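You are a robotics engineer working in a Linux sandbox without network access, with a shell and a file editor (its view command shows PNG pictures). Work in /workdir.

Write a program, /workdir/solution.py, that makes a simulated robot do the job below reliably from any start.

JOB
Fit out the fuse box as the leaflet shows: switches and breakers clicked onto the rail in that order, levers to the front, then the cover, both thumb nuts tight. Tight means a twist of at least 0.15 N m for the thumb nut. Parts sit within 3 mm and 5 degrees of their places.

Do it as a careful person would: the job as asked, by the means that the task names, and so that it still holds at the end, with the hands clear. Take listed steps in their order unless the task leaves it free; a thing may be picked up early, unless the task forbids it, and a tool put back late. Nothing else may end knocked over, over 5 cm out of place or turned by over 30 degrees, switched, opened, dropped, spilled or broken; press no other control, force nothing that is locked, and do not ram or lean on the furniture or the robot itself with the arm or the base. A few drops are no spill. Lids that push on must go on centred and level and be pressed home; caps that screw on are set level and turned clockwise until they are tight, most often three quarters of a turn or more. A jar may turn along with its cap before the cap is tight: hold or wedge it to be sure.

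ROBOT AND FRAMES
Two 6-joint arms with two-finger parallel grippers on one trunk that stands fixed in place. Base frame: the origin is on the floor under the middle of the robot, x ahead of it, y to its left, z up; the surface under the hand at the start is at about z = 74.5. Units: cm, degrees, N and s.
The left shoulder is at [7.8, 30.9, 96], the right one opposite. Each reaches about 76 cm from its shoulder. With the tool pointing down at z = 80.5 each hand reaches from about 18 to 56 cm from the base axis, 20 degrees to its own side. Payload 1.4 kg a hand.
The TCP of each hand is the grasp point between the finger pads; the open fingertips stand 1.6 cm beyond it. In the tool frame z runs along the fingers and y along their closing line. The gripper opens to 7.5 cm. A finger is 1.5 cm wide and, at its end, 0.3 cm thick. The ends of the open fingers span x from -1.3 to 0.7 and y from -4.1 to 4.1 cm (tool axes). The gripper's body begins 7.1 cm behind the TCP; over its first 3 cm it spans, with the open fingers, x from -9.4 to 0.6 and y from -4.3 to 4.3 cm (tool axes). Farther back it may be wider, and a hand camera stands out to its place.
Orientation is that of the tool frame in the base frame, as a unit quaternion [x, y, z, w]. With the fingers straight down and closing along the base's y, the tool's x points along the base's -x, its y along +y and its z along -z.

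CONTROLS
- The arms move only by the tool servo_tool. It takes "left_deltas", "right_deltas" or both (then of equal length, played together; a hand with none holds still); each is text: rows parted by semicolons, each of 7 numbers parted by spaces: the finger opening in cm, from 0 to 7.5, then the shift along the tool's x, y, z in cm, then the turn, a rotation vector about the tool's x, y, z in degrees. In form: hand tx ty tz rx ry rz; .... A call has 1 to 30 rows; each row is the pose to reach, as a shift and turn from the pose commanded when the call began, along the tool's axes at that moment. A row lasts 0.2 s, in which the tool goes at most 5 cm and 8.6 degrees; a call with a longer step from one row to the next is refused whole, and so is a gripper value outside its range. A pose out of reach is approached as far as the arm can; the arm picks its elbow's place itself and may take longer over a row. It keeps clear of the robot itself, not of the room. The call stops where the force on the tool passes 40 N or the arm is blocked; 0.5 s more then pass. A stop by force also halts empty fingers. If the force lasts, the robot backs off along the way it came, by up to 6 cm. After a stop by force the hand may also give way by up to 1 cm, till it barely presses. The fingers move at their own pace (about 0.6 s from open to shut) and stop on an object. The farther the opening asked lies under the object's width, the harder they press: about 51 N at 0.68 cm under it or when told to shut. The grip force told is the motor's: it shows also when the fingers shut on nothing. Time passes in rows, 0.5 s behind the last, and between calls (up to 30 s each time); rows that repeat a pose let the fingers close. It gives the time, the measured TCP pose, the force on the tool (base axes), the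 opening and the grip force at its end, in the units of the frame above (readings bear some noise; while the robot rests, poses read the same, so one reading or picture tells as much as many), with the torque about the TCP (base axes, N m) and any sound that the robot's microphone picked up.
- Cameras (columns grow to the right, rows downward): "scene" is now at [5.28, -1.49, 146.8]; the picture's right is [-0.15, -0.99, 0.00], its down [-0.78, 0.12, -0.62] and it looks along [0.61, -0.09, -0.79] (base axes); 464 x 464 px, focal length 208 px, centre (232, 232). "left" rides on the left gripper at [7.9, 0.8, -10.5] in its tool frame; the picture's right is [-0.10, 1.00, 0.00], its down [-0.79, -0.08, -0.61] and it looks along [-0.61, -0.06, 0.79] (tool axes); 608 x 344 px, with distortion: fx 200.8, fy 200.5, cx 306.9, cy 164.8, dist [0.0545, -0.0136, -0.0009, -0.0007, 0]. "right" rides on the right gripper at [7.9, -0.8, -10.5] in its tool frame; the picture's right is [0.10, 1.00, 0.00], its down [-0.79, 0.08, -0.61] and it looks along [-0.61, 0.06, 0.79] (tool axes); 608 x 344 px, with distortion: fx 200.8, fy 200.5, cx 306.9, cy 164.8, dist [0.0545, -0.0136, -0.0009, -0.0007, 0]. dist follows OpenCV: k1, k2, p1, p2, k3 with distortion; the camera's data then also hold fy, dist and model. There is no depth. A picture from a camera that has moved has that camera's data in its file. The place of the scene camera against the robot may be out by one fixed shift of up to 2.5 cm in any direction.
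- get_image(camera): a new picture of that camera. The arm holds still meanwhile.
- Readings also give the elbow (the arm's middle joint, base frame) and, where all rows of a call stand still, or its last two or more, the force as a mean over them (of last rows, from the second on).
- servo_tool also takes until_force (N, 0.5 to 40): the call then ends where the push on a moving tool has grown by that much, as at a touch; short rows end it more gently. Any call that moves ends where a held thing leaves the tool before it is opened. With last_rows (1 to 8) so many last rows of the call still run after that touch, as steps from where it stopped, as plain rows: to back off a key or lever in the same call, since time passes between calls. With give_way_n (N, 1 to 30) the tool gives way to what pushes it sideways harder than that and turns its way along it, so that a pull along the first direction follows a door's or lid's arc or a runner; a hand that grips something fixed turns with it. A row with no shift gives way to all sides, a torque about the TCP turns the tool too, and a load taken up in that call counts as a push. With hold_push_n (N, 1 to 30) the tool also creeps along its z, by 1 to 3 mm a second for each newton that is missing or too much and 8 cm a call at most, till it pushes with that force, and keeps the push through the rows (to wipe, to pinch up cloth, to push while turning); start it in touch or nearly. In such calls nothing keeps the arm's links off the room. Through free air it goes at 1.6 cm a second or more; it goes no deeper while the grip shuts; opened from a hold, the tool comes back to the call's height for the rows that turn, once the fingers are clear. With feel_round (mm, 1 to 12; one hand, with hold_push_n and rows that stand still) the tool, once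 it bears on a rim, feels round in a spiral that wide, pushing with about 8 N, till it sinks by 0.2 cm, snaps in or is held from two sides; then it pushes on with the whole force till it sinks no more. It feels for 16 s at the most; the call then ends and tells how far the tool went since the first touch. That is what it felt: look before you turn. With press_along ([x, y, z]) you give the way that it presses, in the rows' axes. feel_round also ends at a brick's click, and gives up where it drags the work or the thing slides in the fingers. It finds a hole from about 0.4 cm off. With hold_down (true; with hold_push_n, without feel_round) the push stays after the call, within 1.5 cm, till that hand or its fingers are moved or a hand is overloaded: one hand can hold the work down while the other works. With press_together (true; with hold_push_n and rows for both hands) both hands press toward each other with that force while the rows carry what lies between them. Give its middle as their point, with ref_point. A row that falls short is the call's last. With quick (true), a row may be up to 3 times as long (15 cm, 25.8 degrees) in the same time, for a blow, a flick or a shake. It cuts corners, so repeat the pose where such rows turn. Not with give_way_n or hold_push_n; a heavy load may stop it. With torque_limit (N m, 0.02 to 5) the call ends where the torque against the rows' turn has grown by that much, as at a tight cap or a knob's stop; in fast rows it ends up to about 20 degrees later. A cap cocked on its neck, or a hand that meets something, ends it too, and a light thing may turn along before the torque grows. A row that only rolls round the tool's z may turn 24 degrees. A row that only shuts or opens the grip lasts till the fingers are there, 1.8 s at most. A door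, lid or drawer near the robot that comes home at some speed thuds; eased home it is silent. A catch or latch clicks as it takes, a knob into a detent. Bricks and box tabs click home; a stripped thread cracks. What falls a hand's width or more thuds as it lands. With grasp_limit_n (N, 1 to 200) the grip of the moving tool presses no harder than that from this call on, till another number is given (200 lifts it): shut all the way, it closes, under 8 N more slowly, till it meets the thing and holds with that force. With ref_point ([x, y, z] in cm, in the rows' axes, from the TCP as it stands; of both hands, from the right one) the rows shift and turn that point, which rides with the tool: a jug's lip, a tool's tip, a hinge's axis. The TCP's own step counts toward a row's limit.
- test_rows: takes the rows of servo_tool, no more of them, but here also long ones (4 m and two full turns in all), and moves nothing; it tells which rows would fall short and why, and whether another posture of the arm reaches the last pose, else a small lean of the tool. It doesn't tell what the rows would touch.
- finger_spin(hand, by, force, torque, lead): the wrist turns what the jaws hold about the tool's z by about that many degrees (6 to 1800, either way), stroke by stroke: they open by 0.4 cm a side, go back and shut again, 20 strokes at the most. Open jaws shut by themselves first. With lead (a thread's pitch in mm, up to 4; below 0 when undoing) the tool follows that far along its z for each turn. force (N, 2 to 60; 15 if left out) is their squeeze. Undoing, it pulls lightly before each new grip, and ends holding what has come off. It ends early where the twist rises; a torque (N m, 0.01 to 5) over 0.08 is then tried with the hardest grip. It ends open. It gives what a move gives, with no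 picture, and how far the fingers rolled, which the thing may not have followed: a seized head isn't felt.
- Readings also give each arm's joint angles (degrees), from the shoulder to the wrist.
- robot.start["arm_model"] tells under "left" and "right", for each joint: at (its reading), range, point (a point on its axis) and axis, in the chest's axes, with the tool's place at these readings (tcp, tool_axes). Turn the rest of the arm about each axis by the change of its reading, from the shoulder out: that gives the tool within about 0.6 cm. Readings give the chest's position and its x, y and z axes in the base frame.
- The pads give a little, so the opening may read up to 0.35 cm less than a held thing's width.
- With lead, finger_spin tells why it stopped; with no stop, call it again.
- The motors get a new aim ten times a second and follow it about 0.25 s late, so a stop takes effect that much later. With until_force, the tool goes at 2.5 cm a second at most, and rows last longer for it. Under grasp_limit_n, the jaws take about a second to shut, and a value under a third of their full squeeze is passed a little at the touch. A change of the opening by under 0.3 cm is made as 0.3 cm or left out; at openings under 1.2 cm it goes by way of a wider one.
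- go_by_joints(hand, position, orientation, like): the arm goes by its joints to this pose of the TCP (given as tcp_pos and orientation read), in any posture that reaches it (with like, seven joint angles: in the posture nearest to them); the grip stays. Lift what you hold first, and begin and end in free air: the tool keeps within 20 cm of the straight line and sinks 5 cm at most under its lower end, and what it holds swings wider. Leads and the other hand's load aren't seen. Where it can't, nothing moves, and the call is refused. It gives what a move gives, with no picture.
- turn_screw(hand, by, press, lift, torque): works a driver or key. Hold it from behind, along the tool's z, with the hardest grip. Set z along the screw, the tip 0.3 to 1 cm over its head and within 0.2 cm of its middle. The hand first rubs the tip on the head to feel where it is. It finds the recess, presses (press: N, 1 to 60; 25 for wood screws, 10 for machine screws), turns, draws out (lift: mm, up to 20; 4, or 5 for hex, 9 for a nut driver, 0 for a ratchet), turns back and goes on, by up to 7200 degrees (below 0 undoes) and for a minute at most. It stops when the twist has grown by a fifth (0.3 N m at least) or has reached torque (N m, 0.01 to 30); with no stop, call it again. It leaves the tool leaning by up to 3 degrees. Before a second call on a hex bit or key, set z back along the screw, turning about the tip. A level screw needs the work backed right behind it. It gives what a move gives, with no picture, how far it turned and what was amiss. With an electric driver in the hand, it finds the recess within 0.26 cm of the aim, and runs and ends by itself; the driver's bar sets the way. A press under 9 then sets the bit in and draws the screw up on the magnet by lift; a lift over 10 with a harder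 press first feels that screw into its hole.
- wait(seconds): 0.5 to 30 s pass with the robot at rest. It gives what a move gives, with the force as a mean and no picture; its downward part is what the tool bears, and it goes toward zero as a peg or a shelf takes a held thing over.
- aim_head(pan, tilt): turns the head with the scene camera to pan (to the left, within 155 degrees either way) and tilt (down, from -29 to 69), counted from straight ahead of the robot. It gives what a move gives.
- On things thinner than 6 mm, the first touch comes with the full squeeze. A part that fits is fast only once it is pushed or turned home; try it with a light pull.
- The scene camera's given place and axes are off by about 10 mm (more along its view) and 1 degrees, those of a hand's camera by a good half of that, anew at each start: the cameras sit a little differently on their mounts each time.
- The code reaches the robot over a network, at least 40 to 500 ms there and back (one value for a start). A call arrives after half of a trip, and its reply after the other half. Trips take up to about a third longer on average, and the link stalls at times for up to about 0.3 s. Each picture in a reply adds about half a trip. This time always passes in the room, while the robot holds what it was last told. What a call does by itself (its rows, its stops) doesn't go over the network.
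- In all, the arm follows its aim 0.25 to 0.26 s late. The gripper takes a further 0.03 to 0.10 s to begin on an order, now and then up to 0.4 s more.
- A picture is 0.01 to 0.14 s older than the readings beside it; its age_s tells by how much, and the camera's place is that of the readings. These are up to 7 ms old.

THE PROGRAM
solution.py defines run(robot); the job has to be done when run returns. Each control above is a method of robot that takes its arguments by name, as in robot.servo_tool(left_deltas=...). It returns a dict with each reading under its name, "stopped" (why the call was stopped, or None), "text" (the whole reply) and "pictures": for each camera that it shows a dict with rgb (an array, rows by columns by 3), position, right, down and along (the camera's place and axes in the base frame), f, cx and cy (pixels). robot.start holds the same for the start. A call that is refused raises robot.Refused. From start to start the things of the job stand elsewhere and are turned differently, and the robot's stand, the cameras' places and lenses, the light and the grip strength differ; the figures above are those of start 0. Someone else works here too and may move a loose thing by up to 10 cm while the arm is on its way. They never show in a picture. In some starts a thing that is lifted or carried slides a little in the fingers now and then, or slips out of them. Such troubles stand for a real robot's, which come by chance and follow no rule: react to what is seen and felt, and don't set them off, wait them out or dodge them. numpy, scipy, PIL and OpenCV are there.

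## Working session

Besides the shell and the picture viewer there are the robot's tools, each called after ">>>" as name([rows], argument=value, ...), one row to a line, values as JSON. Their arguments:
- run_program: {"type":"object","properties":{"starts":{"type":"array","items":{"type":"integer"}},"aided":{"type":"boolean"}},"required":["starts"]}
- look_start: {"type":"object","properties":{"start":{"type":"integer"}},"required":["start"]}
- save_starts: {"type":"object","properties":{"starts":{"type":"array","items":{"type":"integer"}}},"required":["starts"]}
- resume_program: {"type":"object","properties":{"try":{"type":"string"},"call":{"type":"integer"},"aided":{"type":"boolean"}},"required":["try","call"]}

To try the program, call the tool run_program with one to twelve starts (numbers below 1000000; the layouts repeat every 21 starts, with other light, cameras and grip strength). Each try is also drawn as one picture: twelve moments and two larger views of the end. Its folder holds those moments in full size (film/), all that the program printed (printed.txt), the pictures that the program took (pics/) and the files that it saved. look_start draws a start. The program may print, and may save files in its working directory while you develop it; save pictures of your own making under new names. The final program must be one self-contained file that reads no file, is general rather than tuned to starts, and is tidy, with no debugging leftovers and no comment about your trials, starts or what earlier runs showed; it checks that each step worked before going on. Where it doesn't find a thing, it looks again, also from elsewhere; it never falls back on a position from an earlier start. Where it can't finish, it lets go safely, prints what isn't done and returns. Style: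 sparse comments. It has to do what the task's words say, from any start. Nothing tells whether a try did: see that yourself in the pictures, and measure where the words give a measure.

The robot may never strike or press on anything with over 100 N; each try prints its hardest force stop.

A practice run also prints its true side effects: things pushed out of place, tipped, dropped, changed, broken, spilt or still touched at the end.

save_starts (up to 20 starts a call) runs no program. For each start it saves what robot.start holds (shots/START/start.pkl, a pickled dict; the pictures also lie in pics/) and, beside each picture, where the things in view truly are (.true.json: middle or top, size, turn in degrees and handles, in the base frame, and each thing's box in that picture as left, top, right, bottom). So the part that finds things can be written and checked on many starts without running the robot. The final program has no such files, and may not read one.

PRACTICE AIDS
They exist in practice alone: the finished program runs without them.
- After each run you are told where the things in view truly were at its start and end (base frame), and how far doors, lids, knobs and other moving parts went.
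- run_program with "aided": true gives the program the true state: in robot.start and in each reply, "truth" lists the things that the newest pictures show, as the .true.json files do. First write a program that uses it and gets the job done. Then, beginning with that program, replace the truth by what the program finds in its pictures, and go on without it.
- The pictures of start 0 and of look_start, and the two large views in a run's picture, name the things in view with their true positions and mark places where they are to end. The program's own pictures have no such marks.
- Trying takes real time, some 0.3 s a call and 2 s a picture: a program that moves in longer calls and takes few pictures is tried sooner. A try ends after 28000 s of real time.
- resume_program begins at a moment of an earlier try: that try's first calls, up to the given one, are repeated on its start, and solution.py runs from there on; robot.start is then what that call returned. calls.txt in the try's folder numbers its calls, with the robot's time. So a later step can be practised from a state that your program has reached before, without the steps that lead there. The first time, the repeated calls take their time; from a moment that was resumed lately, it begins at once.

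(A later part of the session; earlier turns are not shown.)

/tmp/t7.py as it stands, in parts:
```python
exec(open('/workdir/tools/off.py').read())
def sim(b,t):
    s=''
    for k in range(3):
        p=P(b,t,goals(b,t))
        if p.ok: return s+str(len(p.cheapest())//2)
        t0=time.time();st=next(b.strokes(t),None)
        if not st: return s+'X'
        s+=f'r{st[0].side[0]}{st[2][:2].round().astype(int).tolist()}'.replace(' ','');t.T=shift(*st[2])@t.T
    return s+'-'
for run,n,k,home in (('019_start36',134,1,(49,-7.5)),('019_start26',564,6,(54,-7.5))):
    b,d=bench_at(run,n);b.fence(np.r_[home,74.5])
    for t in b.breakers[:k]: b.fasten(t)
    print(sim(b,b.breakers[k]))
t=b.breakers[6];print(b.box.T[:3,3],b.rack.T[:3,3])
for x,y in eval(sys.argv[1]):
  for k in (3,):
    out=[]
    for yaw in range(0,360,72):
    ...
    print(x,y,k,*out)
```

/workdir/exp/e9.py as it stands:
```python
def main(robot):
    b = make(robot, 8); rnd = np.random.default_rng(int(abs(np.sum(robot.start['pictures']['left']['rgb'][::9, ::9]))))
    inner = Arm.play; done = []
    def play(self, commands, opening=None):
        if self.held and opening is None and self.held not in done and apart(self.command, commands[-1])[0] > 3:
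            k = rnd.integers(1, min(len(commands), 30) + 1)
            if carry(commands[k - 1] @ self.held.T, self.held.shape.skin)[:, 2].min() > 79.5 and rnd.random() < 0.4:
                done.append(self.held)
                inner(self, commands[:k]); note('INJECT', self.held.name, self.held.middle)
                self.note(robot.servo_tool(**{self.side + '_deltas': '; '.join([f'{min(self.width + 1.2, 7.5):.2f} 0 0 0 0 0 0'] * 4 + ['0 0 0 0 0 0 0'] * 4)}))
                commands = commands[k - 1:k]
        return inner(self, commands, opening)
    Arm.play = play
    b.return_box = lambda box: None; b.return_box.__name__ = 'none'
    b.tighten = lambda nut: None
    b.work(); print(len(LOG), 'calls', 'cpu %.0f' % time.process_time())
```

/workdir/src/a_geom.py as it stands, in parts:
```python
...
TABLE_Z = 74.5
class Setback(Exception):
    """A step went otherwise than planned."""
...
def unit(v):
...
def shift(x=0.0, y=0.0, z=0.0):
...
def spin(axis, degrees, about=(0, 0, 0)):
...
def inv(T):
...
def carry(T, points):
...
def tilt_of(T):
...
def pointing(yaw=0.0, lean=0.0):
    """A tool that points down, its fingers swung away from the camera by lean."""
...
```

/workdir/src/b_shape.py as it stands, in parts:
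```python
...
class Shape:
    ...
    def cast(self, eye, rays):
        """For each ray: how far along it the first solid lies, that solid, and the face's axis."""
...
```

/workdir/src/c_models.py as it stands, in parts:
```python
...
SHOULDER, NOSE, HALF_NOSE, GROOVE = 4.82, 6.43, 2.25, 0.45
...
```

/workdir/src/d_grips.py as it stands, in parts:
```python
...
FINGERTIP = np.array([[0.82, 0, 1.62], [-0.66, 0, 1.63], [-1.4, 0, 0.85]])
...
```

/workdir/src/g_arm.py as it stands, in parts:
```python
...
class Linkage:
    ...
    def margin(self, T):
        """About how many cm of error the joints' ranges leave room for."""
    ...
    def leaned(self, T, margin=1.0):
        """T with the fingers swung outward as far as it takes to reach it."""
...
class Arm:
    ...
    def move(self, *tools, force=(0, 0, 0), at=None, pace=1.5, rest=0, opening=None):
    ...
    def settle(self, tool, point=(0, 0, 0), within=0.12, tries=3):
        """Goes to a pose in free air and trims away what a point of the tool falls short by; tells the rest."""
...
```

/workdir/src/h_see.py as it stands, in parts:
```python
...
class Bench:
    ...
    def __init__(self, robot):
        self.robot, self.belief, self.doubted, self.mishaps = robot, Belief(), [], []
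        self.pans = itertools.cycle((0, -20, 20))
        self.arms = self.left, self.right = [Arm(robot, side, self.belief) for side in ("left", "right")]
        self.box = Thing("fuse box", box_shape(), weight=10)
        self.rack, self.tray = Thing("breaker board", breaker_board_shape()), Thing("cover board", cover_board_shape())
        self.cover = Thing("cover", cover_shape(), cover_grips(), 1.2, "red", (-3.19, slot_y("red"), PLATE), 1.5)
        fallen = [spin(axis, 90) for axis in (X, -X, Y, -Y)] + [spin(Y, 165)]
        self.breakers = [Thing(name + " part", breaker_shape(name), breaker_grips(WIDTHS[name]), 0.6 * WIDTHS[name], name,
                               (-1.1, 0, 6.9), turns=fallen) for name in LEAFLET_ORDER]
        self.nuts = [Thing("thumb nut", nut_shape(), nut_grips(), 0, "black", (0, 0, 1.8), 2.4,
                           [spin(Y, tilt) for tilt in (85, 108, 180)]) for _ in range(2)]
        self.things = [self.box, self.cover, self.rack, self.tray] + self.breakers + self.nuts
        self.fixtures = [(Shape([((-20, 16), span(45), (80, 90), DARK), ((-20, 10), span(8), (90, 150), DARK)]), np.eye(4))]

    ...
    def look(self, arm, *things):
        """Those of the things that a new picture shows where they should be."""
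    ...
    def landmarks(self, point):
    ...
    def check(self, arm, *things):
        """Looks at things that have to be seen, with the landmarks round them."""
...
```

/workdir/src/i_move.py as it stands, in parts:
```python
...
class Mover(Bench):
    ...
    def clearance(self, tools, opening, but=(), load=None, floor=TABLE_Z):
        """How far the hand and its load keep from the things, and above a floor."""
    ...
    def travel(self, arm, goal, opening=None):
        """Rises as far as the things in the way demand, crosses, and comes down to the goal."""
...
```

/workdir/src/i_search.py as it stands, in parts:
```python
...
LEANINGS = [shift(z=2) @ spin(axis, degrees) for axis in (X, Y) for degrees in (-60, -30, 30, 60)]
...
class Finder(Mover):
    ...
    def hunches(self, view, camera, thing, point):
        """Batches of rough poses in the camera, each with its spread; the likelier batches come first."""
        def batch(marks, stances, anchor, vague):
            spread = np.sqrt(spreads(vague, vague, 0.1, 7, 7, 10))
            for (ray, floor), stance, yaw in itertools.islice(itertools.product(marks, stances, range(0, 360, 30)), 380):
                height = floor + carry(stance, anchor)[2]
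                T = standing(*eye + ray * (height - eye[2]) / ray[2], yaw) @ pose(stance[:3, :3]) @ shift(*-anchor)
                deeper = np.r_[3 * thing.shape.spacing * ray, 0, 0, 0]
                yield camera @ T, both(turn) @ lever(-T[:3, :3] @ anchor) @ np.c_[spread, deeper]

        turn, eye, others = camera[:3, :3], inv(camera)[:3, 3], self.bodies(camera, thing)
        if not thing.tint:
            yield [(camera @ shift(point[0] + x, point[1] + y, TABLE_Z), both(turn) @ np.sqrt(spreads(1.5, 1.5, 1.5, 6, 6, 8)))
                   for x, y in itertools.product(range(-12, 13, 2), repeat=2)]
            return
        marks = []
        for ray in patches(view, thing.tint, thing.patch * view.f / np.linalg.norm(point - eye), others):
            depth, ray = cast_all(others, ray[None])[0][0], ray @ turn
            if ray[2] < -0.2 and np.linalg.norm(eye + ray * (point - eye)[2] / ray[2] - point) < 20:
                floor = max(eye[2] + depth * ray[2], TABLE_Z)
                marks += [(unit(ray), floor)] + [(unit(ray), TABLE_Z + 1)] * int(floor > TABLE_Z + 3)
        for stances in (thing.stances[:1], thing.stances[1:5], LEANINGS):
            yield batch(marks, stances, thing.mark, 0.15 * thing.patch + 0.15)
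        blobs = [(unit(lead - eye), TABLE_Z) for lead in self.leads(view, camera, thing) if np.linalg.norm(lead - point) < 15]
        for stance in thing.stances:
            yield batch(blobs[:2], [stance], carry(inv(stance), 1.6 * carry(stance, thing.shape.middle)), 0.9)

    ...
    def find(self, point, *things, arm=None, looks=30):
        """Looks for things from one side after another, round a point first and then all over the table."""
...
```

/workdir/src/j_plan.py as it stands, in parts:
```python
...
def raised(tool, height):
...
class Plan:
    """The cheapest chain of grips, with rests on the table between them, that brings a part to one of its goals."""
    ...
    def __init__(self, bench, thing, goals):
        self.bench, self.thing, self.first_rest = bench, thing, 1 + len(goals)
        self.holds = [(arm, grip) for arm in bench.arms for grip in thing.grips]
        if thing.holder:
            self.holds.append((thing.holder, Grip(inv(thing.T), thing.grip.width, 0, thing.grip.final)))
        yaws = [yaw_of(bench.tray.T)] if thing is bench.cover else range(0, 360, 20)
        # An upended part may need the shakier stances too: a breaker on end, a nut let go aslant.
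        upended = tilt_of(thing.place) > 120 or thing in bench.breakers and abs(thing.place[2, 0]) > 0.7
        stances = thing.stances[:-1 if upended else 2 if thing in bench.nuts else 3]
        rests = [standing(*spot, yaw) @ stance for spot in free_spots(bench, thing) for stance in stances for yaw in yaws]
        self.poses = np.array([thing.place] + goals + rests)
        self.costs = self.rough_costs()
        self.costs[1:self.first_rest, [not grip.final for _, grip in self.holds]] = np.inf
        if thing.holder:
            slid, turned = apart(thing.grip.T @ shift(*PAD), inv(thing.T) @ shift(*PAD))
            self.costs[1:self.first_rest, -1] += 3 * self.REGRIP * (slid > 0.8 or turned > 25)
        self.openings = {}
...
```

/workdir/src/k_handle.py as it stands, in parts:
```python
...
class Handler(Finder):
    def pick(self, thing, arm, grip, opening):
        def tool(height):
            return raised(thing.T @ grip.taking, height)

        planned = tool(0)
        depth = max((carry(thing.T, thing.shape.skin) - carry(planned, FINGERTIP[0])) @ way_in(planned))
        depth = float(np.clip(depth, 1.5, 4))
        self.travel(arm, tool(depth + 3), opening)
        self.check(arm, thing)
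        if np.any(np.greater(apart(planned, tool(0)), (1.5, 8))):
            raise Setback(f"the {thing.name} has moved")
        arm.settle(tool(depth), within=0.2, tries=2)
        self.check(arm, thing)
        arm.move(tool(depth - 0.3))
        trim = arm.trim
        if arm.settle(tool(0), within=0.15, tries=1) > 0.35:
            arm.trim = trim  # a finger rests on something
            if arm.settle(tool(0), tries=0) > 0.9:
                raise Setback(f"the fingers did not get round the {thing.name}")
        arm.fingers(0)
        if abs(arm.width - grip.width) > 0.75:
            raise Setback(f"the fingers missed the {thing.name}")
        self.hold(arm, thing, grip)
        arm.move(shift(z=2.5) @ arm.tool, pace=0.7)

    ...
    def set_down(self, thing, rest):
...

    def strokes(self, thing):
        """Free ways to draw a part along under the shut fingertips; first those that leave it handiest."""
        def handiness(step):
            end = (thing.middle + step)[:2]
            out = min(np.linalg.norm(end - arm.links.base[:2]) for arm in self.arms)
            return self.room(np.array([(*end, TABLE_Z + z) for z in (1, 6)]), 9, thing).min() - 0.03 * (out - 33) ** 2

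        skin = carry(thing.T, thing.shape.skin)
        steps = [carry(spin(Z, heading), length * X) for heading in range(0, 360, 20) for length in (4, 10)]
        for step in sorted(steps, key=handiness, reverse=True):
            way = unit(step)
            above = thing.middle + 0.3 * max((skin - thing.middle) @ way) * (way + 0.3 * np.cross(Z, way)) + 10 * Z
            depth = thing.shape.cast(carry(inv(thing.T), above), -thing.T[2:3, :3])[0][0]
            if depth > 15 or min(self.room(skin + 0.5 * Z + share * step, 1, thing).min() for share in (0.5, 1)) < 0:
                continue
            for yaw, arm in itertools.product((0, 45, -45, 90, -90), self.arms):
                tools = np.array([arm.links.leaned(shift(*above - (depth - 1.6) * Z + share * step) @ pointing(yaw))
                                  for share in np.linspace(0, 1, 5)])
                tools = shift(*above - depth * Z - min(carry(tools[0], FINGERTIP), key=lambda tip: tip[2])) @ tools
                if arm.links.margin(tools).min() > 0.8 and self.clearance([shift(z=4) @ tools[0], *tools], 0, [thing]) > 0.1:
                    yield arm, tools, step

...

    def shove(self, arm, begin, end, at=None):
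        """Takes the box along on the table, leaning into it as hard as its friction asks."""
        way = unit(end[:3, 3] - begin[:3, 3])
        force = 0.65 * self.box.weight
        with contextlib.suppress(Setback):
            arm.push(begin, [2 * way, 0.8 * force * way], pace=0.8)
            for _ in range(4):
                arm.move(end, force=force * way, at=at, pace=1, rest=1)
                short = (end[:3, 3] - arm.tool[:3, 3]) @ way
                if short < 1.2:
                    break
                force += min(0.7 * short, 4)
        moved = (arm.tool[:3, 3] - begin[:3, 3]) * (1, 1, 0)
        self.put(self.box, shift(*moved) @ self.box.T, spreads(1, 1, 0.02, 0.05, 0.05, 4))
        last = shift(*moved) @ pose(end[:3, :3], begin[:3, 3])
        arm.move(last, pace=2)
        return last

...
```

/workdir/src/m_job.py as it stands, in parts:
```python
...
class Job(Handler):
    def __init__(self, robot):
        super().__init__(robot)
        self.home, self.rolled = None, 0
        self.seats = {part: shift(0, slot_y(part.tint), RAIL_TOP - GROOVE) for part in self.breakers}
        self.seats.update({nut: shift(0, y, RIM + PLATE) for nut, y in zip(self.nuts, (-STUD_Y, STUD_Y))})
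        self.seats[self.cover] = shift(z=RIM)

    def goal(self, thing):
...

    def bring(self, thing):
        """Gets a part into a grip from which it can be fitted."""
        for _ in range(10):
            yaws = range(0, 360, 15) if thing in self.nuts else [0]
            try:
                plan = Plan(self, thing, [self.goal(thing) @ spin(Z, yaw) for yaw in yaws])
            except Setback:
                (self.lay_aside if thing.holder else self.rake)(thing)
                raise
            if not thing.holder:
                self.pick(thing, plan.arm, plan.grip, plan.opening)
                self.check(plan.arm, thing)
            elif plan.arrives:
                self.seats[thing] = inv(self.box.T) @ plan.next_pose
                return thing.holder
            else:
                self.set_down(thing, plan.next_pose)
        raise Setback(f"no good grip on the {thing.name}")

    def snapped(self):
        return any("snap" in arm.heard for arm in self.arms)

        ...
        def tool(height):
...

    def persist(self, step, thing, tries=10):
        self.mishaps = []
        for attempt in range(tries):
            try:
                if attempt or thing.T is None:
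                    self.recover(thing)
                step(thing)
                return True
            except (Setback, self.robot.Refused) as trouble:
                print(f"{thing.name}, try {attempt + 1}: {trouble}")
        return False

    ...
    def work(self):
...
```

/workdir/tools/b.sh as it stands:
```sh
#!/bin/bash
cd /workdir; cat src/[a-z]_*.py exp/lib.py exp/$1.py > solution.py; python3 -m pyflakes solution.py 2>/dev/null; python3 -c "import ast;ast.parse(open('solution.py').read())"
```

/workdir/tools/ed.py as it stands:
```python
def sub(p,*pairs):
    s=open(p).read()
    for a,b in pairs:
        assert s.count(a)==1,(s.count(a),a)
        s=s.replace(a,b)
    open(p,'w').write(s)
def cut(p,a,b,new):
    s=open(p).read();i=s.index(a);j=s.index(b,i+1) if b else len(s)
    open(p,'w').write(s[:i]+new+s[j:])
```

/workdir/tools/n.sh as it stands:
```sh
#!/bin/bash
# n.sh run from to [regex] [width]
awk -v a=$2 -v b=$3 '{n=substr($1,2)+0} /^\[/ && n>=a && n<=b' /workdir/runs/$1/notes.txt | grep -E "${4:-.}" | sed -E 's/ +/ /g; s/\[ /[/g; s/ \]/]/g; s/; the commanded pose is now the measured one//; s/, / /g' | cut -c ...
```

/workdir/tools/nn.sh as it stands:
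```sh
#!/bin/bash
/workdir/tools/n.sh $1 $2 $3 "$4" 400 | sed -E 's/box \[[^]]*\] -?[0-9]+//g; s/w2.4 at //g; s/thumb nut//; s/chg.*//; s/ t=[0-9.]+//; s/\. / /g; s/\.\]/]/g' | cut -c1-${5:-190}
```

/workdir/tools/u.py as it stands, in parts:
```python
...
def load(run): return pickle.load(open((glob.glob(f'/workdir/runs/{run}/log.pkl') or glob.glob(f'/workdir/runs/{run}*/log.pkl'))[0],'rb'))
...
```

```bash
cd /workdir; python3 - <<'E'
exec(open('tools/ed.py').read())
cut('src/k_handle.py','    def strokes(self','    def shove(self','''    def strokes(self, thing, flat):
        """Free ways to shift a part with the shut fingertips, on it if it is flat, else behind it; the best first."""
        def handiness(step):
            end = (thing.middle + step)[:2]
            out = min(np.linalg.norm(end - arm.links.base[:2]) for arm in self.arms)
            return self.room(np.array([(*end, TABLE_Z + z) for z in (1, 6)]), 9, thing).min() - 0.03 * (out - 33) ** 2

        skin = carry(thing.T, thing.shape.skin)
        steps = [carry(spin(Z, heading), length * X) for heading in range(0, 360, 20) for length in (4, 10)]
        for step in sorted(steps, key=handiness, reverse=True):
            if min(self.room(skin + 0.5 * Z + share * step, 1, thing).min() for share in (0.5, 1)) < 0:
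                continue
            way = unit(step)
            half = max((skin - thing.middle) @ way)
            touch = thing.middle - (half + 1.5) * way + (np.ptp(skin[:, 2]) / 2 - 2) * Z
            if flat:
                touch = thing.middle + 0.3 * half * way + 5 * Z
                touch -= min(thing.shape.cast(carry(inv(thing.T), touch), -thing.T[2:3, :3])[0][0], 6) * Z
            for yaw, arm in itertools.product((0, 45, -45, 90, -90), self.arms):
                tools = np.array([arm.links.leaned(shift(*touch + 1.6 * Z + share * step) @ pointing(yaw))
                                  for share in np.linspace(0, 1, 5)])
                tools = shift(*touch - min(carry(tools[0], FINGERTIP), key=lambda tip: tip[2])) @ tools
                room = self.clearance([shift(z=4) @ tools[0], *tools], 0, [thing])
                if arm.links.margin(tools).min() > 0.8 and room > 0.1:
                    yield arm, tools, step

    def rake(self, thing):
        flat = thing not in self.nuts and np.ptp(carry(thing.T, thing.shape.skin)[:, 2]) < 4.5
        for arm, tools, step in itertools.islice(self.strokes(thing, flat), 1):
            self.travel(arm, shift(z=5) @ tools[0], 0)
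            self.look(arm, *self.landmarks(thing.middle), thing)
            arm.settle(shift(z=0.7) @ tools[0], within=0.2, tries=1)
            thing.last_seen = thing.last_seen + step
            arm.move(*tools, force=flat * (3 * unit(step) - 5 * Z), pace=0.6, rest=1)

''')
sub('src/k_handle.py',('''            return raised(thing.T @ grip.taking, height)

        planned = tool(0)
''','''            return shift(*min(height, 1) * wide) @ raised(thing.T @ grip.taking, height)

        planned = thing.T @ grip.taking
        # On their way to the nose of a breaker that lies, the fingers keep wide of its shoulders.
        wide = 0.6 * thing.T[:3, 2] * (1, 1, 0) * (grip.width == 2 * HALF_NOSE and tilt_of(thing.T) > 45)
'''),
('''        arm.move(tool(depth - 0.3))
''','''        for height in (depth - 0.3, 1)[:1 + wide.any()]:
            arm.move(tool(height))
'''))
cut('src/m_job.py','    def bring(self','    def snapped','''    def next_move(self, thing):
        """The plan for a part; where there is none, or it keeps failing, the part is shifted for another try."""
        try:
            if self.fumbles > 1 and tilt_of(thing.place) > 20:
                raise Setback(f"the {thing.name} lies awkwardly")
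            yaws = range(0, 360, 15) if thing in self.nuts else [0]
            return Plan(self, thing, [self.goal(thing) @ spin(Z, yaw) for yaw in yaws])
        except Setback:
            self.fumbles = 0
            (self.lay_aside if thing.holder else self.rake)(thing)
            raise

    def bring(self, thing):
        """Gets a part into a grip from which it can be fitted."""
        for _ in range(12):
            plan = self.next_move(thing)
            if not thing.holder:
                self.fumbles += 1
                self.pick(thing, plan.arm, plan.grip, plan.opening)
                self.fumbles = 0
                self.check(plan.arm, thing)
            elif plan.arrives:
                self.seats[thing] = inv(self.box.T) @ plan.next_pose
                return thing.holder
            else:
                self.set_down(thing, plan.next_pose)
        raise Setback(f"no good grip on the {thing.name}")

''')
sub('src/m_job.py',('self.home, self.rolled = None, 0','self.home, self.rolled, self.fumbles = None, 0, 0'),('tries=10','tries=14'))
E
sed -i 's/b.strokes(t),None/b.strokes(t,t not in b.nuts and np.ptp(carry(t.T,t.shape.skin)[:,2])<4.5),None/; s/for k in (3,)/for k in (1,5)/' /tmp/t7.py; python3 /tmp/t7.py "((19.7,28.6),)" > /tmp/a & python3 /tmp/t7.py "((59,-4),)"; wait; cat /tmp/a; sed -i 's/make(robot, 8)/make(robot, 9)/' exp/e9.py; python3 - <<'E'
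exec(open('/workdir/tools/ed.py').read())
sub('/workdir/exp/e9.py',("    b.work();","    _f = b.find; lost = []\n    def find(*a, **k):\n        if len(lost) > 2: raise Setback('gave up')\n        try: return _f(*a, **k)\n        except Setback: lost.append(1); raise\n    b.find = find\n    b.work();"))
E
tools/b.sh e9
```

```text
3
rl[-8,6]3
[38.64 -2.69 74.56] [52.41 39.77 74.43]
59 -4 1 rl[-5,-9]2 rr[-5,-9]3 rr[-5,-9]3 rr[-5,-9]3 rl[-5,-9]3
59 -4 5 rl[-5,-9]3 4 3 3 3
3
rl[-8,6]3
[38.64 -2.69 74.56] [52.41 39.77 74.43]
19.7 28.6 1 X 2 2 rl[10,0]3 X
19.7 28.6 5 3 3 X X 3
```

```bash
cd /workdir; python3 - <<'E'
exec(open('tools/ed.py').read())
sub('src/k_handle.py',('''                tools = np.array([arm.links.leaned(shift(*touch + 1.6 * Z + share * step) @ pointing(yaw))
                                  for share in np.linspace(0, 1, 5)])
''','''                first = shift(*touch + 1.6 * Z) @ spin(Y, np.clip(3 * (26 - touch[0]), 0, 25)) @ pointing(yaw)
                tools = np.array([arm.links.leaned(shift(*share * step) @ first) for share in np.linspace(0, 1, 5)])
'''))
E
python3 /tmp/t7.py "((19.7,28.6),)" > /tmp/a & python3 /tmp/t7.py "((19,8),)"; wait; cat /tmp/a; tools/b.sh e9
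```

```text
3
rl[-8,6]3
[38.64 -2.69 74.56] [52.41 39.77 74.43]
19 8 1 rr[4,-1]2 rr[4,-1]3 rr[4,-1]3 rr[4,-1]rr[1,-4]rr[-1,-4]- rr[4,-1]3
19 8 5 3 3 rl[2,-10]rl[2,3]rl[1,-4]- rl[5,-9]rl[-1,4]rl[-1,-4]- 3
3
rl[-8,6]3
[38.64 -2.69 74.56] [52.41 39.77 74.43]
19.7 28.6 1 rl[10,0]2 2 2 rl[10,0]3 rl[10,0]3
19.7 28.6 5 3 3 rl[5,9]rl[8,6]3 rl[5,-9]rl[9,3]3 3
```

>>> run_program(starts=[26,28,33,36,29,35], aided=true)

```text
start 26: the program ran to its end; ended at 1731 s after 894 calls; force stops 0; side effects: sb sockets was dropped, not set down; sb lights was dropped, not set down; sb hob was dropped, not set down; picture: runs/022_start26/film.png
truly, at the start (base frame, cm): fuse box cover middle [53.5, -40.5, 77.5], turned -90.0 degrees; red main switch middle [58.5, 31.8, 79.3], turned -91.0 degrees; orange safety switch middle [58.7, 46.8, 79.3], turned -91.0 degrees; purple breaker middle [47.0, 36.5, 79.3], turned -91.0 degrees; yellow breaker middle [47.1, 48.0, 79.3], turned -91.0 degrees; blue breaker middle [58.6, 39.3, 79.3], turned -91.0 degrees; black breaker middle [46.9, 31.0, 79.3], turned -91.0 degrees; green breaker middle [47.0, 42.3, 79.3], turned -91.0 degrees; thumb nut middle [43.0, -35.5, 76.8], turned -90.0 degrees; thumb nut middle [43.0, -45.5, 76.8], turned -90.0 degrees; cover board middle [51.5, -40.5, 75.5], turned -90.0 degrees; breaker board middle [52.8, 39.4, 75.3], turned -91.0 degrees
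truly, at the end (base frame, cm): fuse box cover middle [38.8, -2.7, 82.6], turned -90.0 degrees; red main switch middle [38.8, 3.6, 80.2], turned -90.0 degrees; orange safety switch middle [38.8, 0.0, 80.2], turned -90.0 degrees; purple breaker middle [38.8, -2.7, 80.2], turned -90.0 degrees; yellow breaker middle [38.8, -4.5, 80.2], turned -90.0 degrees; blue breaker middle [38.8, -6.3, 80.2], turned -90.0 degrees; black breaker middle [38.7, -8.1, 80.2], turned -90.0 degrees; green breaker middle [38.7, -9.9, 80.2], turned -90.0 degrees; thumb nut middle [38.7, -14.5, 83.9], turned -4.0 degrees; thumb nut middle [38.8, 9.1, 83.9], turned -153.0 degrees; cover board middle [51.5, -40.5, 75.5], turned -90.0 degrees; breaker board middle [52.8, 39.4, 75.3], turned -91.0 degrees
truly, parts that move: vice handle turns from 0 (shut) to 4900 (open) degrees: 0 at the start, 0 to 0 on the way, 0 at the end; vice jaw slides from -2 (shut) to 55 (open) mm: -2 at the start, -2 to -2 on the way, -2 at the end
red part, try 1: the red part left the fingers
orange part, try 1: the orange part left the fingers
orange part, try 2: the orange part left the fingers
purple part, try 1: the purple part left the fingers
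yellow part, try 1: the yellow part left the fingers
blue part, try 1: the blue part left the fingers
black part, try 1: the black part left the fingers
green part, try 1: the green part left the fingers
cover, try 1: the cover left the fingers
thumb nut, try 1: the thumb nut left the fingers
thumb nut, try 1: the thumb nut left the fingers
thumb nut, try 2: the thumb nut left the fingers
thumb nut, try 3: the thumb nut has moved
thumb nut, try 4: the thumb nut left the fingers
thumb nut, try 5: the thumb nut is not where it should be
The fuse box is fitted out.
894 calls cpu 372

start 28: the program ran to its end; ended at 2402 s after 797 calls; force stops 0; side effects: none; picture: runs/022_start28/film.png
truly, at the start (base frame, cm): fuse box cover middle [53.5, -40.5, 77.5], turned -90.0 degrees; red main switch middle [59.7, 31.3, 79.3], turned -91.0 degrees; orange safety switch middle [60.0, 46.3, 79.3], turned -91.0 degrees; purple breaker middle [48.2, 36.1, 79.3], turned -91.0 degrees; yellow breaker middle [48.5, 47.6, 79.3], turned -91.0 degrees; blue breaker middle [59.9, 38.8, 79.3], turned -91.0 degrees; black breaker middle [48.1, 30.6, 79.3], turned -91.0 degrees; green breaker middle [48.3, 41.9, 79.3], turned -91.0 degrees; thumb nut middle [43.0, -35.5, 76.8], turned -90.0 degrees; thumb nut middle [43.0, -45.5, 76.8], turned -90.0 degrees; cover board middle [51.5, -40.5, 75.5], turned -90.0 degrees; breaker board middle [54.1, 38.9, 75.3], turned -91.0 degrees
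truly, at the end (base frame, cm): fuse box cover middle [53.5, -40.5, 77.5], turned -90.0 degrees; red main switch middle [37.7, 3.5, 80.2], turned -89.0 degrees; orange safety switch middle [37.8, -0.1, 80.2], turned -89.0 degrees; purple breaker middle [37.8, -2.8, 80.2], turned -89.0 degrees; yellow breaker middle [37.9, -4.6, 80.2], turned -89.0 degrees; blue breaker middle [37.9, -6.4, 80.2], turned -89.0 degrees; black breaker middle [34.0, 22.2, 78.2], turned -102.0 degrees; green breaker middle [48.4, 41.4, 79.3], turned -87.0 degrees; thumb nut middle [43.0, -35.5, 76.8], turned -90.0 degrees; thumb nut middle [43.0, -45.5, 76.8], turned -90.0 degrees; cover board middle [51.5, -40.5, 75.5], turned -90.0 degrees; breaker board middle [54.1, 38.9, 75.3], turned -91.0 degrees
truly, parts that move: vice handle turns from 0 (shut) to 4900 (open) degrees: 0 at the start, 0 to 0 on the way, 0 at the end; vice jaw slides from -2 (shut) to 55 (open) mm: -2 at the start, -2 to -2 on the way, -2 at the end
red part, try 1: the red part left the fingers
orange part, try 1: the orange part left the fingers
purple part, try 1: the purple part left the fingers
yellow part, try 1: the yellow part left the fingers
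blue part, try 1: the blue part left the fingers
black part, try 1: the black part left the fingers
black part, try 2: not found: black part
black part, try 3: the black part is not where it should be
black part, try 4: the black part is not where it should be
black part, try 5: the black part is not where it should be
black part, try 6: the black part is not where it should be
black part, try 7: the black part is not where it should be
black part, try 8: the black part is not where it should be
black part, try 9: not found: black part
Not done: fit the black part; fit the green part; fit the cover; tighten the first nut; tighten the second nut
797 calls cpu 1092

start 33: the program ran to its end; ended at 1400 s after 821 calls; force stops 0; side effects: none; picture: runs/022_start33/film.png
truly, at the start (base frame, cm): fuse box cover middle [48.5, -35.5, 77.5], turned -90.0 degrees; red main switch middle [53.9, 36.4, 79.3], turned -89.0 degrees; orange safety switch middle [53.7, 51.4, 79.3], turned -89.0 degrees; purple breaker middle [42.2, 40.8, 79.3], turned -89.0 degrees; yellow breaker middle [42.1, 52.3, 79.3], turned -89.0 degrees; blue breaker middle [53.8, 43.9, 79.3], turned -89.0 degrees; black breaker middle [42.3, 35.3, 79.3], turned -89.0 degrees; green breaker middle [42.2, 46.6, 79.3], turned -89.0 degrees; thumb nut middle [38.0, -30.5, 76.8], turned -90.0 degrees; thumb nut middle [38.0, -40.5, 76.8], turned -90.0 degrees; fuse box middle [49.0, -2.5, 78.8], turned -90.0 degrees; breaker board middle [48.0, 43.9, 75.3], turned -89.0 degrees; cover board middle [46.5, -35.5, 75.5], turned -90.0 degrees
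truly, at the end (base frame, cm): fuse box cover middle [38.0, -1.9, 82.6], turned -90.0 degrees; red main switch middle [38.0, 4.3, 80.2], turned -90.0 degrees; orange safety switch middle [38.0, 0.7, 80.2], turned -90.0 degrees; purple breaker middle [38.0, -2.0, 80.2], turned -90.0 degrees; yellow breaker middle [38.0, -3.8, 80.2], turned -90.0 degrees; blue breaker middle [38.0, -5.6, 80.2], turned -90.0 degrees; black breaker middle [38.0, -7.4, 80.2], turned -90.0 degrees; green breaker middle [38.0, -9.2, 80.2], turned -90.0 degrees; thumb nut middle [38.0, 9.8, 83.9], turned 104.0 degrees; thumb nut middle [38.0, -13.8, 83.9], turned -12.0 degrees; cover board middle [46.5, -35.5, 75.5], turned -90.0 degrees; breaker board middle [48.0, 43.9, 75.3], turned -89.0 degrees; polishing rag middle [38.2, -82.9, 96.1], its own corners [[24.5, -96.2, 96.1], [50.5, -96.6, 96.1], [51.3, -70.4, 96.1], [25.2, -69.9, 96.1]], 100% lying open
truly, parts that move: vice handle turns from 0 (shut) to 4900 (open) degrees: 0 at the start, 0 to 0 on the way, 0 at the end; vice jaw slides from -2 (shut) to 55 (open) mm: -2 at the start, -2 to -2 on the way, -2 at the end
red part, try 1: the red part left the fingers
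red part, try 2: the red part left the fingers
red part, try 3: the fingers did not get round the red part
orange part, try 1: the orange part left the fingers
purple part, try 1: the purple part left the fingers
purple part, try 2: the purple part can't be gripped where it is
yellow part, try 1: the yellow part left the fingers
black part, try 1: the black part left the fingers
green part, try 1: the green part left the fingers
green part, try 2: the green part can't be gripped where it is
green part, try 3: the green part can't be gripped where it is
thumb nut, try 1: the thumb nut left the fingers
thumb nut, try 1: the thumb nut left the fingers
The fuse box is fitted out.
821 calls cpu 326

start 36: the program ran to its end; ended at 1170 s after 277 calls; force stops 0; side effects: none; picture: runs/022_start36/film.png
truly, at the start (base frame, cm): fuse box cover middle [48.5, -40.5, 77.5], turned -90.0 degrees; red main switch middle [54.3, 31.0, 79.3], turned -90.0 degrees; orange safety switch middle [54.3, 46.0, 79.3], turned -90.0 degrees; purple breaker middle [42.7, 35.5, 79.3], turned -90.0 degrees; yellow breaker middle [42.7, 47.0, 79.3], turned -90.0 degrees; blue breaker middle [54.3, 38.5, 79.3], turned -90.0 degrees; black breaker middle [42.7, 30.0, 79.3], turned -90.0 degrees; green breaker middle [42.7, 41.3, 79.3], turned -90.0 degrees; thumb nut middle [38.0, -35.5, 76.8], turned -90.0 degrees; thumb nut middle [38.0, -45.5, 76.8], turned -90.0 degrees; cover board middle [46.5, -40.5, 75.5], turned -90.0 degrees; breaker board middle [48.5, 38.5, 75.3], turned -90.0 degrees
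truly, at the end (base frame, cm): fuse box cover middle [48.5, -40.5, 77.5], turned -90.0 degrees; red main switch middle [38.3, 3.1, 80.2], turned -89.0 degrees; orange safety switch middle [59.5, -1.2, 78.3], turned -91.0 degrees; purple breaker middle [42.7, 35.5, 79.3], turned -90.0 degrees; yellow breaker middle [42.7, 47.0, 79.3], turned -90.0 degrees; blue breaker middle [54.3, 38.5, 79.3], turned -90.0 degrees; black breaker middle [42.7, 30.0, 79.3], turned -90.0 degrees; green breaker middle [42.7, 41.3, 79.3], turned -90.0 degrees; thumb nut middle [38.0, -35.5, 76.8], turned -90.0 degrees; thumb nut middle [38.0, -45.5, 76.8], turned -90.0 degrees; cover board middle [46.5, -40.5, 75.5], turned -90.0 degrees; breaker board middle [48.5, 38.5, 75.3], turned -90.0 degrees
truly, parts that move: vice handle turns from 0 (shut) to 4900 (open) degrees: 0 at the start, 0 to 0 on the way, 0 at the end; vice jaw slides from -2 (shut) to 55 (open) mm: -2 at the start, -2 to -2 on the way, -2 at the end
red part, try 1: the red part left the fingers
orange part, try 1: the orange part left the fingers
orange part, try 2: not found: orange part
orange part, try 3: not found: orange part
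orange part, try 4: gave up
orange part, try 5: gave up
orange part, try 6: gave up
orange part, try 7: gave up
orange part, try 8: gave up
orange part, try 9: gave up
Not done: fit the orange part; fit the purple part; fit the yellow part; fit the blue part; fit the black part; fit the green part; fit the cover; tighten the first nut; tighten the second nut
277 calls cpu 661

start 29: the program ran to its end; ended at 1354 s after 662 calls; force stops 0; side effects: none; picture: runs/022_start29/film.png
truly, at the start (base frame, cm): fuse box cover middle [48.5, -35.5, 77.5], turned -90.0 degrees; red main switch middle [53.6, 35.2, 79.3], turned -91.0 degrees; orange safety switch middle [53.8, 50.2, 79.3], turned -91.0 degrees; purple breaker middle [42.1, 39.8, 79.3], turned -91.0 degrees; yellow breaker middle [42.2, 51.3, 79.3], turned -91.0 degrees; blue breaker middle [53.7, 42.7, 79.3], turned -91.0 degrees; black breaker middle [42.0, 34.3, 79.3], turned -91.0 degrees; green breaker middle [42.1, 45.6, 79.3], turned -91.0 degrees; thumb nut middle [35.9, -31.0, 76.0], turned 133.0 degrees; thumb nut middle [27.4, -39.6, 75.7], turned 164.0 degrees; fuse box middle [49.0, -2.5, 78.8], turned -90.0 degrees; breaker board middle [47.9, 42.8, 75.3], turned -91.0 degrees; cover board middle [46.5, -35.5, 75.5], turned -90.0 degrees
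truly, at the end (base frame, cm): fuse box cover middle [48.5, -35.5, 77.5], turned -90.0 degrees; red main switch middle [39.2, 3.9, 80.2], turned -91.0 degrees; orange safety switch middle [39.1, 0.3, 80.2], turned -91.0 degrees; purple breaker middle [39.0, -2.4, 80.2], turned -91.0 degrees; yellow breaker middle [39.0, -4.2, 80.2], turned -91.0 degrees; blue breaker middle [39.0, -6.0, 80.2], turned -91.0 degrees; black breaker middle [38.9, -7.8, 80.2], turned -91.0 degrees; green breaker middle [43.1, -18.4, 78.2], turned 77.0 degrees; thumb nut middle [35.9, -31.0, 76.0], turned 133.0 degrees; thumb nut middle [27.4, -39.6, 75.7], turned 164.0 degrees; breaker board middle [47.9, 42.8, 75.3], turned -91.0 degrees; cover board middle [46.5, -35.5, 75.5], turned -90.0 degrees; polishing rag middle [38.2, -82.9, 96.1], its own corners [[24.5, -96.2, 96.1], [50.5, -96.6, 96.1], [51.3, -70.4, 96.1], [25.2, -69.9, 96.1]], 100% lying open
truly, parts that move: vice handle turns from 0 (shut) to 4900 (open) degrees: 0 at the start, 0 to 0 on the way, 0 at the end; vice jaw slides from -2 (shut) to 55 (open) mm: -2 at the start, -2 to -2 on the way, -2 at the end
red part, try 1: the red part left the fingers
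orange part, try 1: the orange part left the fingers
purple part, try 1: the purple part left the fingers
yellow part, try 1: the yellow part left the fingers
blue part, try 1: the blue part left the fingers
green part, try 1: the green part left the fingers
green part, try 2: the green part left the fingers
green part, try 3: not found: green part
green part, try 4: not found: green part
green part, try 5: not found: green part
green part, try 6: gave up
green part, try 7: gave up
green part, try 8: gave up
green part, try 9: gave up
Not done: fit the green part; fit the cover; tighten the first nut; tighten the second nut
662 calls cpu 306

start 35: the program ran to its end; ended at 1557 s after 812 calls; force stops 0; side effects: none; picture: runs/022_start35/film.png
truly, at the start (base frame, cm): fuse box cover middle [53.5, -40.5, 77.5], turned -90.0 degrees; red main switch middle [59.3, 31.0, 79.3], turned -90.0 degrees; orange safety switch middle [59.3, 46.0, 79.3], turned -90.0 degrees; purple breaker middle [47.7, 35.5, 79.3], turned -90.0 degrees; yellow breaker middle [47.7, 47.0, 79.3], turned -90.0 degrees; blue breaker middle [59.3, 38.5, 79.3], turned -90.0 degrees; black breaker middle [47.7, 30.0, 79.3], turned -90.0 degrees; green breaker middle [47.7, 41.3, 79.3], turned -90.0 degrees; thumb nut middle [43.0, -35.5, 76.8], turned -90.0 degrees; thumb nut middle [42.9, -42.5, 76.6], turned -180.0 degrees; cover board middle [51.5, -40.5, 75.5], turned -90.0 degrees; breaker board middle [53.5, 38.5, 75.3], turned -90.0 degrees
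truly, at the end (base frame, cm): fuse box cover middle [38.3, -3.1, 82.6], turned -89.0 degrees; red main switch middle [38.1, 3.1, 80.2], turned -89.0 degrees; orange safety switch middle [38.2, -0.5, 80.2], turned -89.0 degrees; purple breaker middle [38.2, -3.2, 80.2], turned -89.0 degrees; yellow breaker middle [38.3, -5.0, 80.2], turned -89.0 degrees; blue breaker middle [38.3, -6.8, 80.2], turned -89.0 degrees; black breaker middle [38.3, -8.6, 80.2], turned -89.0 degrees; green breaker middle [38.4, -10.4, 80.2], turned -89.0 degrees; thumb nut middle [37.9, 8.6, 83.9], turned 163.0 degrees; thumb nut middle [38.5, -15.0, 83.9], turned -85.0 degrees; cover board middle [51.5, -40.5, 75.5], turned -90.0 degrees; breaker board middle [53.5, 38.5, 75.3], turned -90.0 degrees
truly, parts that move: vice handle turns from 0 (shut) to 4900 (open) degrees: 0 at the start, 0 to 0 on the way, 0 at the end; vice jaw slides from -2 (shut) to 55 (open) mm: -2 at the start, -2 to -2 on the way, -2 at the end
red part, try 1: the red part left the fingers
orange part, try 1: the orange part left the fingers
purple part, try 1: the purple part left the fingers
yellow part, try 1: the yellow part left the fingers
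blue part, try 1: the blue part left the fingers
black part, try 1: the black part left the fingers
green part, try 1: the green part left the fingers
green part, try 2: the green part can't be gripped where it is
cover, try 1: the cover left the fingers
thumb nut, try 1: the thumb nut left the fingers
thumb nut, try 1: the thumb nut left the fingers
thumb nut, try 2: the thumb nut can't be gripped where it is
thumb nut, try 3: the thumb nut has moved
thumb nut, try 4: the thumb nut is not lined up
The fuse box is fitted out.
812 calls cpu 343
```

```bash
cd /workdir; tools/nn.sh 022_start28 0 800 "SETBACK|FIT black|PLAN black|REL black" 170 | grep -A24 "not found" | head -26; tools/nn.sh 022_start29 400 540 "SETBACK|RANK" 150 | head -20;  python3 - <<'E'
exec(open('/workdir/tools/u.py').read())
for r,n in (('022_start36','orange'),('022_start28','black'),('022_start29','green')):
    print([t for e in load(r)['log'] for t in e['r'].get('truth') or [] if t['name'].startswith(n)][-1])
E
```

```text
[496] SETBACK not found: black part
[508] PLAN black part l w1.7 at [36 32 78] z[0.5 -0.1 -0.9] m4.8 c0.6 > l w1.7 at [33 46 79] z[-0.2 -0.2 -1] m5.6 c0.4 > l w1.7 at [33 45 79] z[0.5 0.5 -0.7] m2.4 c0.8 > 
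[511] REL black part [1.88 39.74 4.23 -162.73 16.75 64.17] TRUE [-0.5 34.51 3.7] yaw -12.0 tilt 137 
[513] REL black part [1.87 39.74 4.24 -162.69 16.48 64.06] TRUE [-0.5 34.51 3.7] yaw -12.0 tilt 137 
[519] NOFIT black part q0.48/20/x1 q0.47/19/x1 q0.38/20/x0 at [38.87 31.39 83.17 -162.61 15.06 64.09] 
[519] SETBACK the black part is not where it should be
[519] REL black part [1.67 39.64 6.61 -162.26 16.41 63.53] TRUE [-0.7 34.52 6.1] yaw -12.0 tilt 137 
[521] NOFIT black part q0.42/20/x0 q0.45/20/x1 q0.35/18/x0 at [38.68 31.29 87.34 -162.38 15.13 64.54] 
[539] PLAN black part l w1.7 at [33 22 78] z[0 -0 -1] m8.1 c0.3 > l w1.7 at [34 22 79] z[-0.5 -0.5 -0.7] m3.2 c0.9 > l w1.7 at [33 22 79] z[0.5 0.5 -0.7] m5.8 c1.0 > l w1
[542] REL black part [-1.28 29.94 4.24 -162.17 17.62 64.55] TRUE [-3.76 25.07 3.7] yaw -12.0 tilt 137 
[544] REL black part [-1.27 30 4.25 -162.13 17.59 64.64] TRUE [-3.76 25.07 3.7] yaw -12.0 tilt 137 
[550] NOFIT black part q0.38/15/x0 q0.27/11/x5 at [35.68 21.94 83.03 -162.09 15.82 65.87] 
[550] SETBACK the black part is not where it should be
[550] REL black part [-1.54 30.01 6.45 -161.5 17.72 65.27] TRUE [-3.96 25.07 5.9] yaw -12.0 tilt 136 
[552] NOFIT black part q0.20/10/x16 at [35.5 22.03 87.16 -161.82 15.82 66.49] 
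[572] PLAN black part l w1.7 at [33 23 78] z[0.5 -0.1 -0.8] m3.6 c1.5 > l w1.7 at [33 46 79] z[-0.2 -0.2 -1] m5.6 c0.4 > l w1.7 at [33 46 79] z[0.5 0.5 -0.7] m2.4 c0.8 > 
[575] REL black part [-0.82 30.02 4.27 -162.87 17 64.55] TRUE [-3.26 24.96 3.7] yaw -12.0 tilt 137 
[577] REL black part [-0.82 30 4.26 -162.67 17.26 64.38] TRUE [-3.26 24.96 3.7] yaw -12.0 tilt 137 
[583] NOFIT black part q0.43/20/x2 q0.47/18/x1 q0.38/23/x0 at [36.14 21.97 83.05 -162.62 15.68 65.21] 
[583] SETBACK the black part is not where it should be
[583] REL black part [-1.04 29.98 6.47 -162 17.71 64.61] TRUE [-3.56 25.07 5.9] yaw -12.0 tilt 136 
[585] NOFIT black part q0.27/18/x4 q0.50/25/x2 q0.38/18/x1 at [35.92 21.97 87.19 -162.28 15.59 65.4] 
[603] PLAN black part l w1.7 at [33 22 78] z[0 -0 -1] m8.1 c2.3 > l w1.7 at [34 22 79] z[-0.5 -0.5 -0.7] m3.2 c0.9 > l w1.7 at [33 22 79] z[0.5 0.5 -0.7] m5.8 c1.0 > l w1
[606] REL black part [-1.19 29.94 4.24 -162.19 18.23 64.62] TRUE [-3.66 25.17 3.7] yaw -12.0 tilt 137 
[609] NOFIT black part q0.50/27/x0 q0.55/24/x0 at [36 21.97 80.82 -162.84 16.12 65.23] 
--
[406] SETBACK the green part left the fingers
[409] RANK green part 0 cpu 150
[411] RANK green part 0 cpu 152
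[413] RANK green part 0 cpu 154
[415] RANK green part 0 cpu 156
[417] RANK green part 0 cpu 156
[419] RANK green part 0 cpu 156
[421] RANK green part 0 cpu 156
[423] RANK green part 0 cpu 157
[425] RANK green part 0 cpu 157
[427] RANK green part 0 cpu 157
[429] RANK green part 3 [21.5 54.5 75.7] t87 y-93 [-0 -0 -0.2 1.3]; cpu 158
[433] RANK green part 3 [21.5 54.3 75.7] t90 y-91 [-0 -0.1 1.1 1.5]; cpu 160
[450] SETBACK the green part left the fingers
[455] RANK green part 0 cpu 164
[457] RANK green part 0 cpu 166
[459] RANK green part 0 cpu 170
[461] RANK green part 0 cpu 172
[463] RANK green part 0 cpu 177
[465] RANK green part 0 cpu 178
{'name': 'orange safety switch', 'centre': [59.5, -1.2, 78.3], 'size': [3.6, 8.2, 7.3], 'yaw': -91.0, 'tilt': 138, 'foot_top_z': [72.8, 83.7]}
{'name': 'black breaker', 'centre': [34.0, 22.2, 78.2], 'size': [1.8, 8.2, 7.3], 'yaw': -102.0, 'tilt': 137, 'foot_top_z': [72.8, 83.7]}
{'name': 'green breaker', 'centre': [43.1, -18.4, 78.2], 'size': [1.8, 8.2, 7.3], 'yaw': 77.0, 'tilt': 133, 'foot_top_z': [72.8, 83.6]}
```

```bash
cd /workdir; python3 - <<'E'
exec(open('tools/ed.py').read())
sub('src/h_see.py',('[spin(Y, 165)]','[spin(Y, tilt) for tilt in (-137, 139, 165)]'))
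sub('src/j_plan.py',('''        stances = thing.stances[:-1 if upended else 2 if thing in bench.nuts else 3]''','''        stances = thing.stances[:2 + upended if thing in bench.nuts else 3 + 2 * upended]'''))
sub('src/i_search.py',('(thing.stances[:1], thing.stances[1:5], LEANINGS)','(thing.stances[:1], thing.stances[1:5], LEANINGS, thing.stances[5:])'))
sub('src/m_job.py',('''                self.check(plan.arm, thing)
''','''                (self.check if plan.arrives else self.look)(plan.arm, thing)
'''))
E
python3 tools/refind.py 022_start36 140 200 orange 1 | grep "s$" > /tmp/a & python3 tools/refind.py 022_start29 455 500 green 6 | grep "s$" | cut -c1-200; n=$(grep "black part left" runs/022_start28/notes.txt | head -1 | tr -d '[' | cut -d']' -f1); python3 tools/refind.py 022_start28 $((n+2)) $((n+50)) black 5 | grep "s$" | cut -c1-200; wait; echo; cut -c1-200 /tmp/a
```

```text
455 spot [ 32. -25.] leads [(65.0, -11.0), (49.0, -18.0)]  0s
465 spot [ 33. -25.] leads [(49.0, -18.0)]  0s
467 spot [ 50. -18.] leads [(65.0, -23.0), (65.0, -11.0)]  0s
469 spot [ 33. -22.] leads [(34.0, 19.0)]  0s
479 spot [ 42. -18.] leads [(64.0, -22.0), (40.0, -18.0), (66.0, -7.0)]  3s
481 spot [ 40. -18.] leads [(41.0, -18.0)]  3s
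483 spot [ 44. -22.] leads [(65.0, -7.0), (42.0, -19.0), (47.0, -18.0), (64.0, -22.0)]  6s
431 spot [49. 30.] leads [(39.0, 31.0), (62.0, 52.0)]  11s
433 spot [39. 31.] leads [(40.0, 33.0), (65.0, 33.0)] [36.6 31.9 78.3] t136 [0.2 0.6]; [45.8 47.3 75.7] t103 [-0.1  0.3]; 13s
435 spot [41. 33.] leads [(40.0, 31.0)] [36.5 31.9 78.4] t137 [0.4 0.7 0.4]; [36.5 31.9 78.4] t137 [0.4 0.4 0.3]; 11s
437 spot [48. 30.] leads [(38.0, 31.0)] [36.7 32.  78.3] t136 [0.3 0.7 0.3 0.6]; [36.7 32.  78.3] t136 [0.3 0.4 0.3 0.6]; 10s
439 spot [44. 25.] leads [(39.0, 34.0)] [36.7 31.9 78.1] t137 [0.7 0.3 0.6 0.7]; [36.7 31.9 78.1] t137 [0.5 0.4 0.6 0.4]; 10s
445 spot [44. 42.] leads [(42.0, 30.0), (39.0, 39.0)] [36.6 32.1 78.2] t137 [0.4 0.6 0.7 0.2]; [36.6 32.1 78.2] t137 [0.4 0.6 0.4 0.2]; 16s
447 spot [39. 39.] leads [(40.0, 29.0), (65.0, 41.0), (60.0, 53.0)] [36.6 32.  78.2] t137 [0.6 0.6 0.2 0.9]; [36.6 32.  78.1] t137 [0.7 0.4 0.2 0.6]; 13s
457 spot [33. 26.] leads [(39.0, 32.0)] [36.7 32.  78.2] t137 [0.6 0.2 0.8 1.2]; [36.7 32.  78.2] t137 [0.4 0.2 0.6 0.3]; 11s
459 spot [33. 42.] leads [(41.0, 29.0), (60.0, 54.0)] [36.6 32.1 78.3] t137 [0.1 0.8 1.3 0.7]; [36.6 32.1 78.3] t137 [0.2 0.6 0.4 0.5]; 10s

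145 spot [62.  7.] leads [(64.0, -5.0)]  14s
151 spot [55.  8.] leads [] [59.5 -0.9 78.3] t138 [-0.4  0.9]; 12s
156 spot [55. -9.] leads [(60.0, -1.0), (65.0, -14.0)] [59.7 -1.2 78.4] t139 [-0.6  0.9  0.5]; 5s
158 spot [ 65. -12.] leads [(48.0, -13.0), (48.0, -8.0), (48.0, 7.0)] [59.7 -1.2 78.4] t139 [-0.2  0.9  0.6 -0.3]; 13s
160 spot [ 63. -13.] leads [(65.0, -11.0)] [60.5 -1.6 78.5] t140 [ 0.9  0.6 -0.3  0.7]; 16s
```

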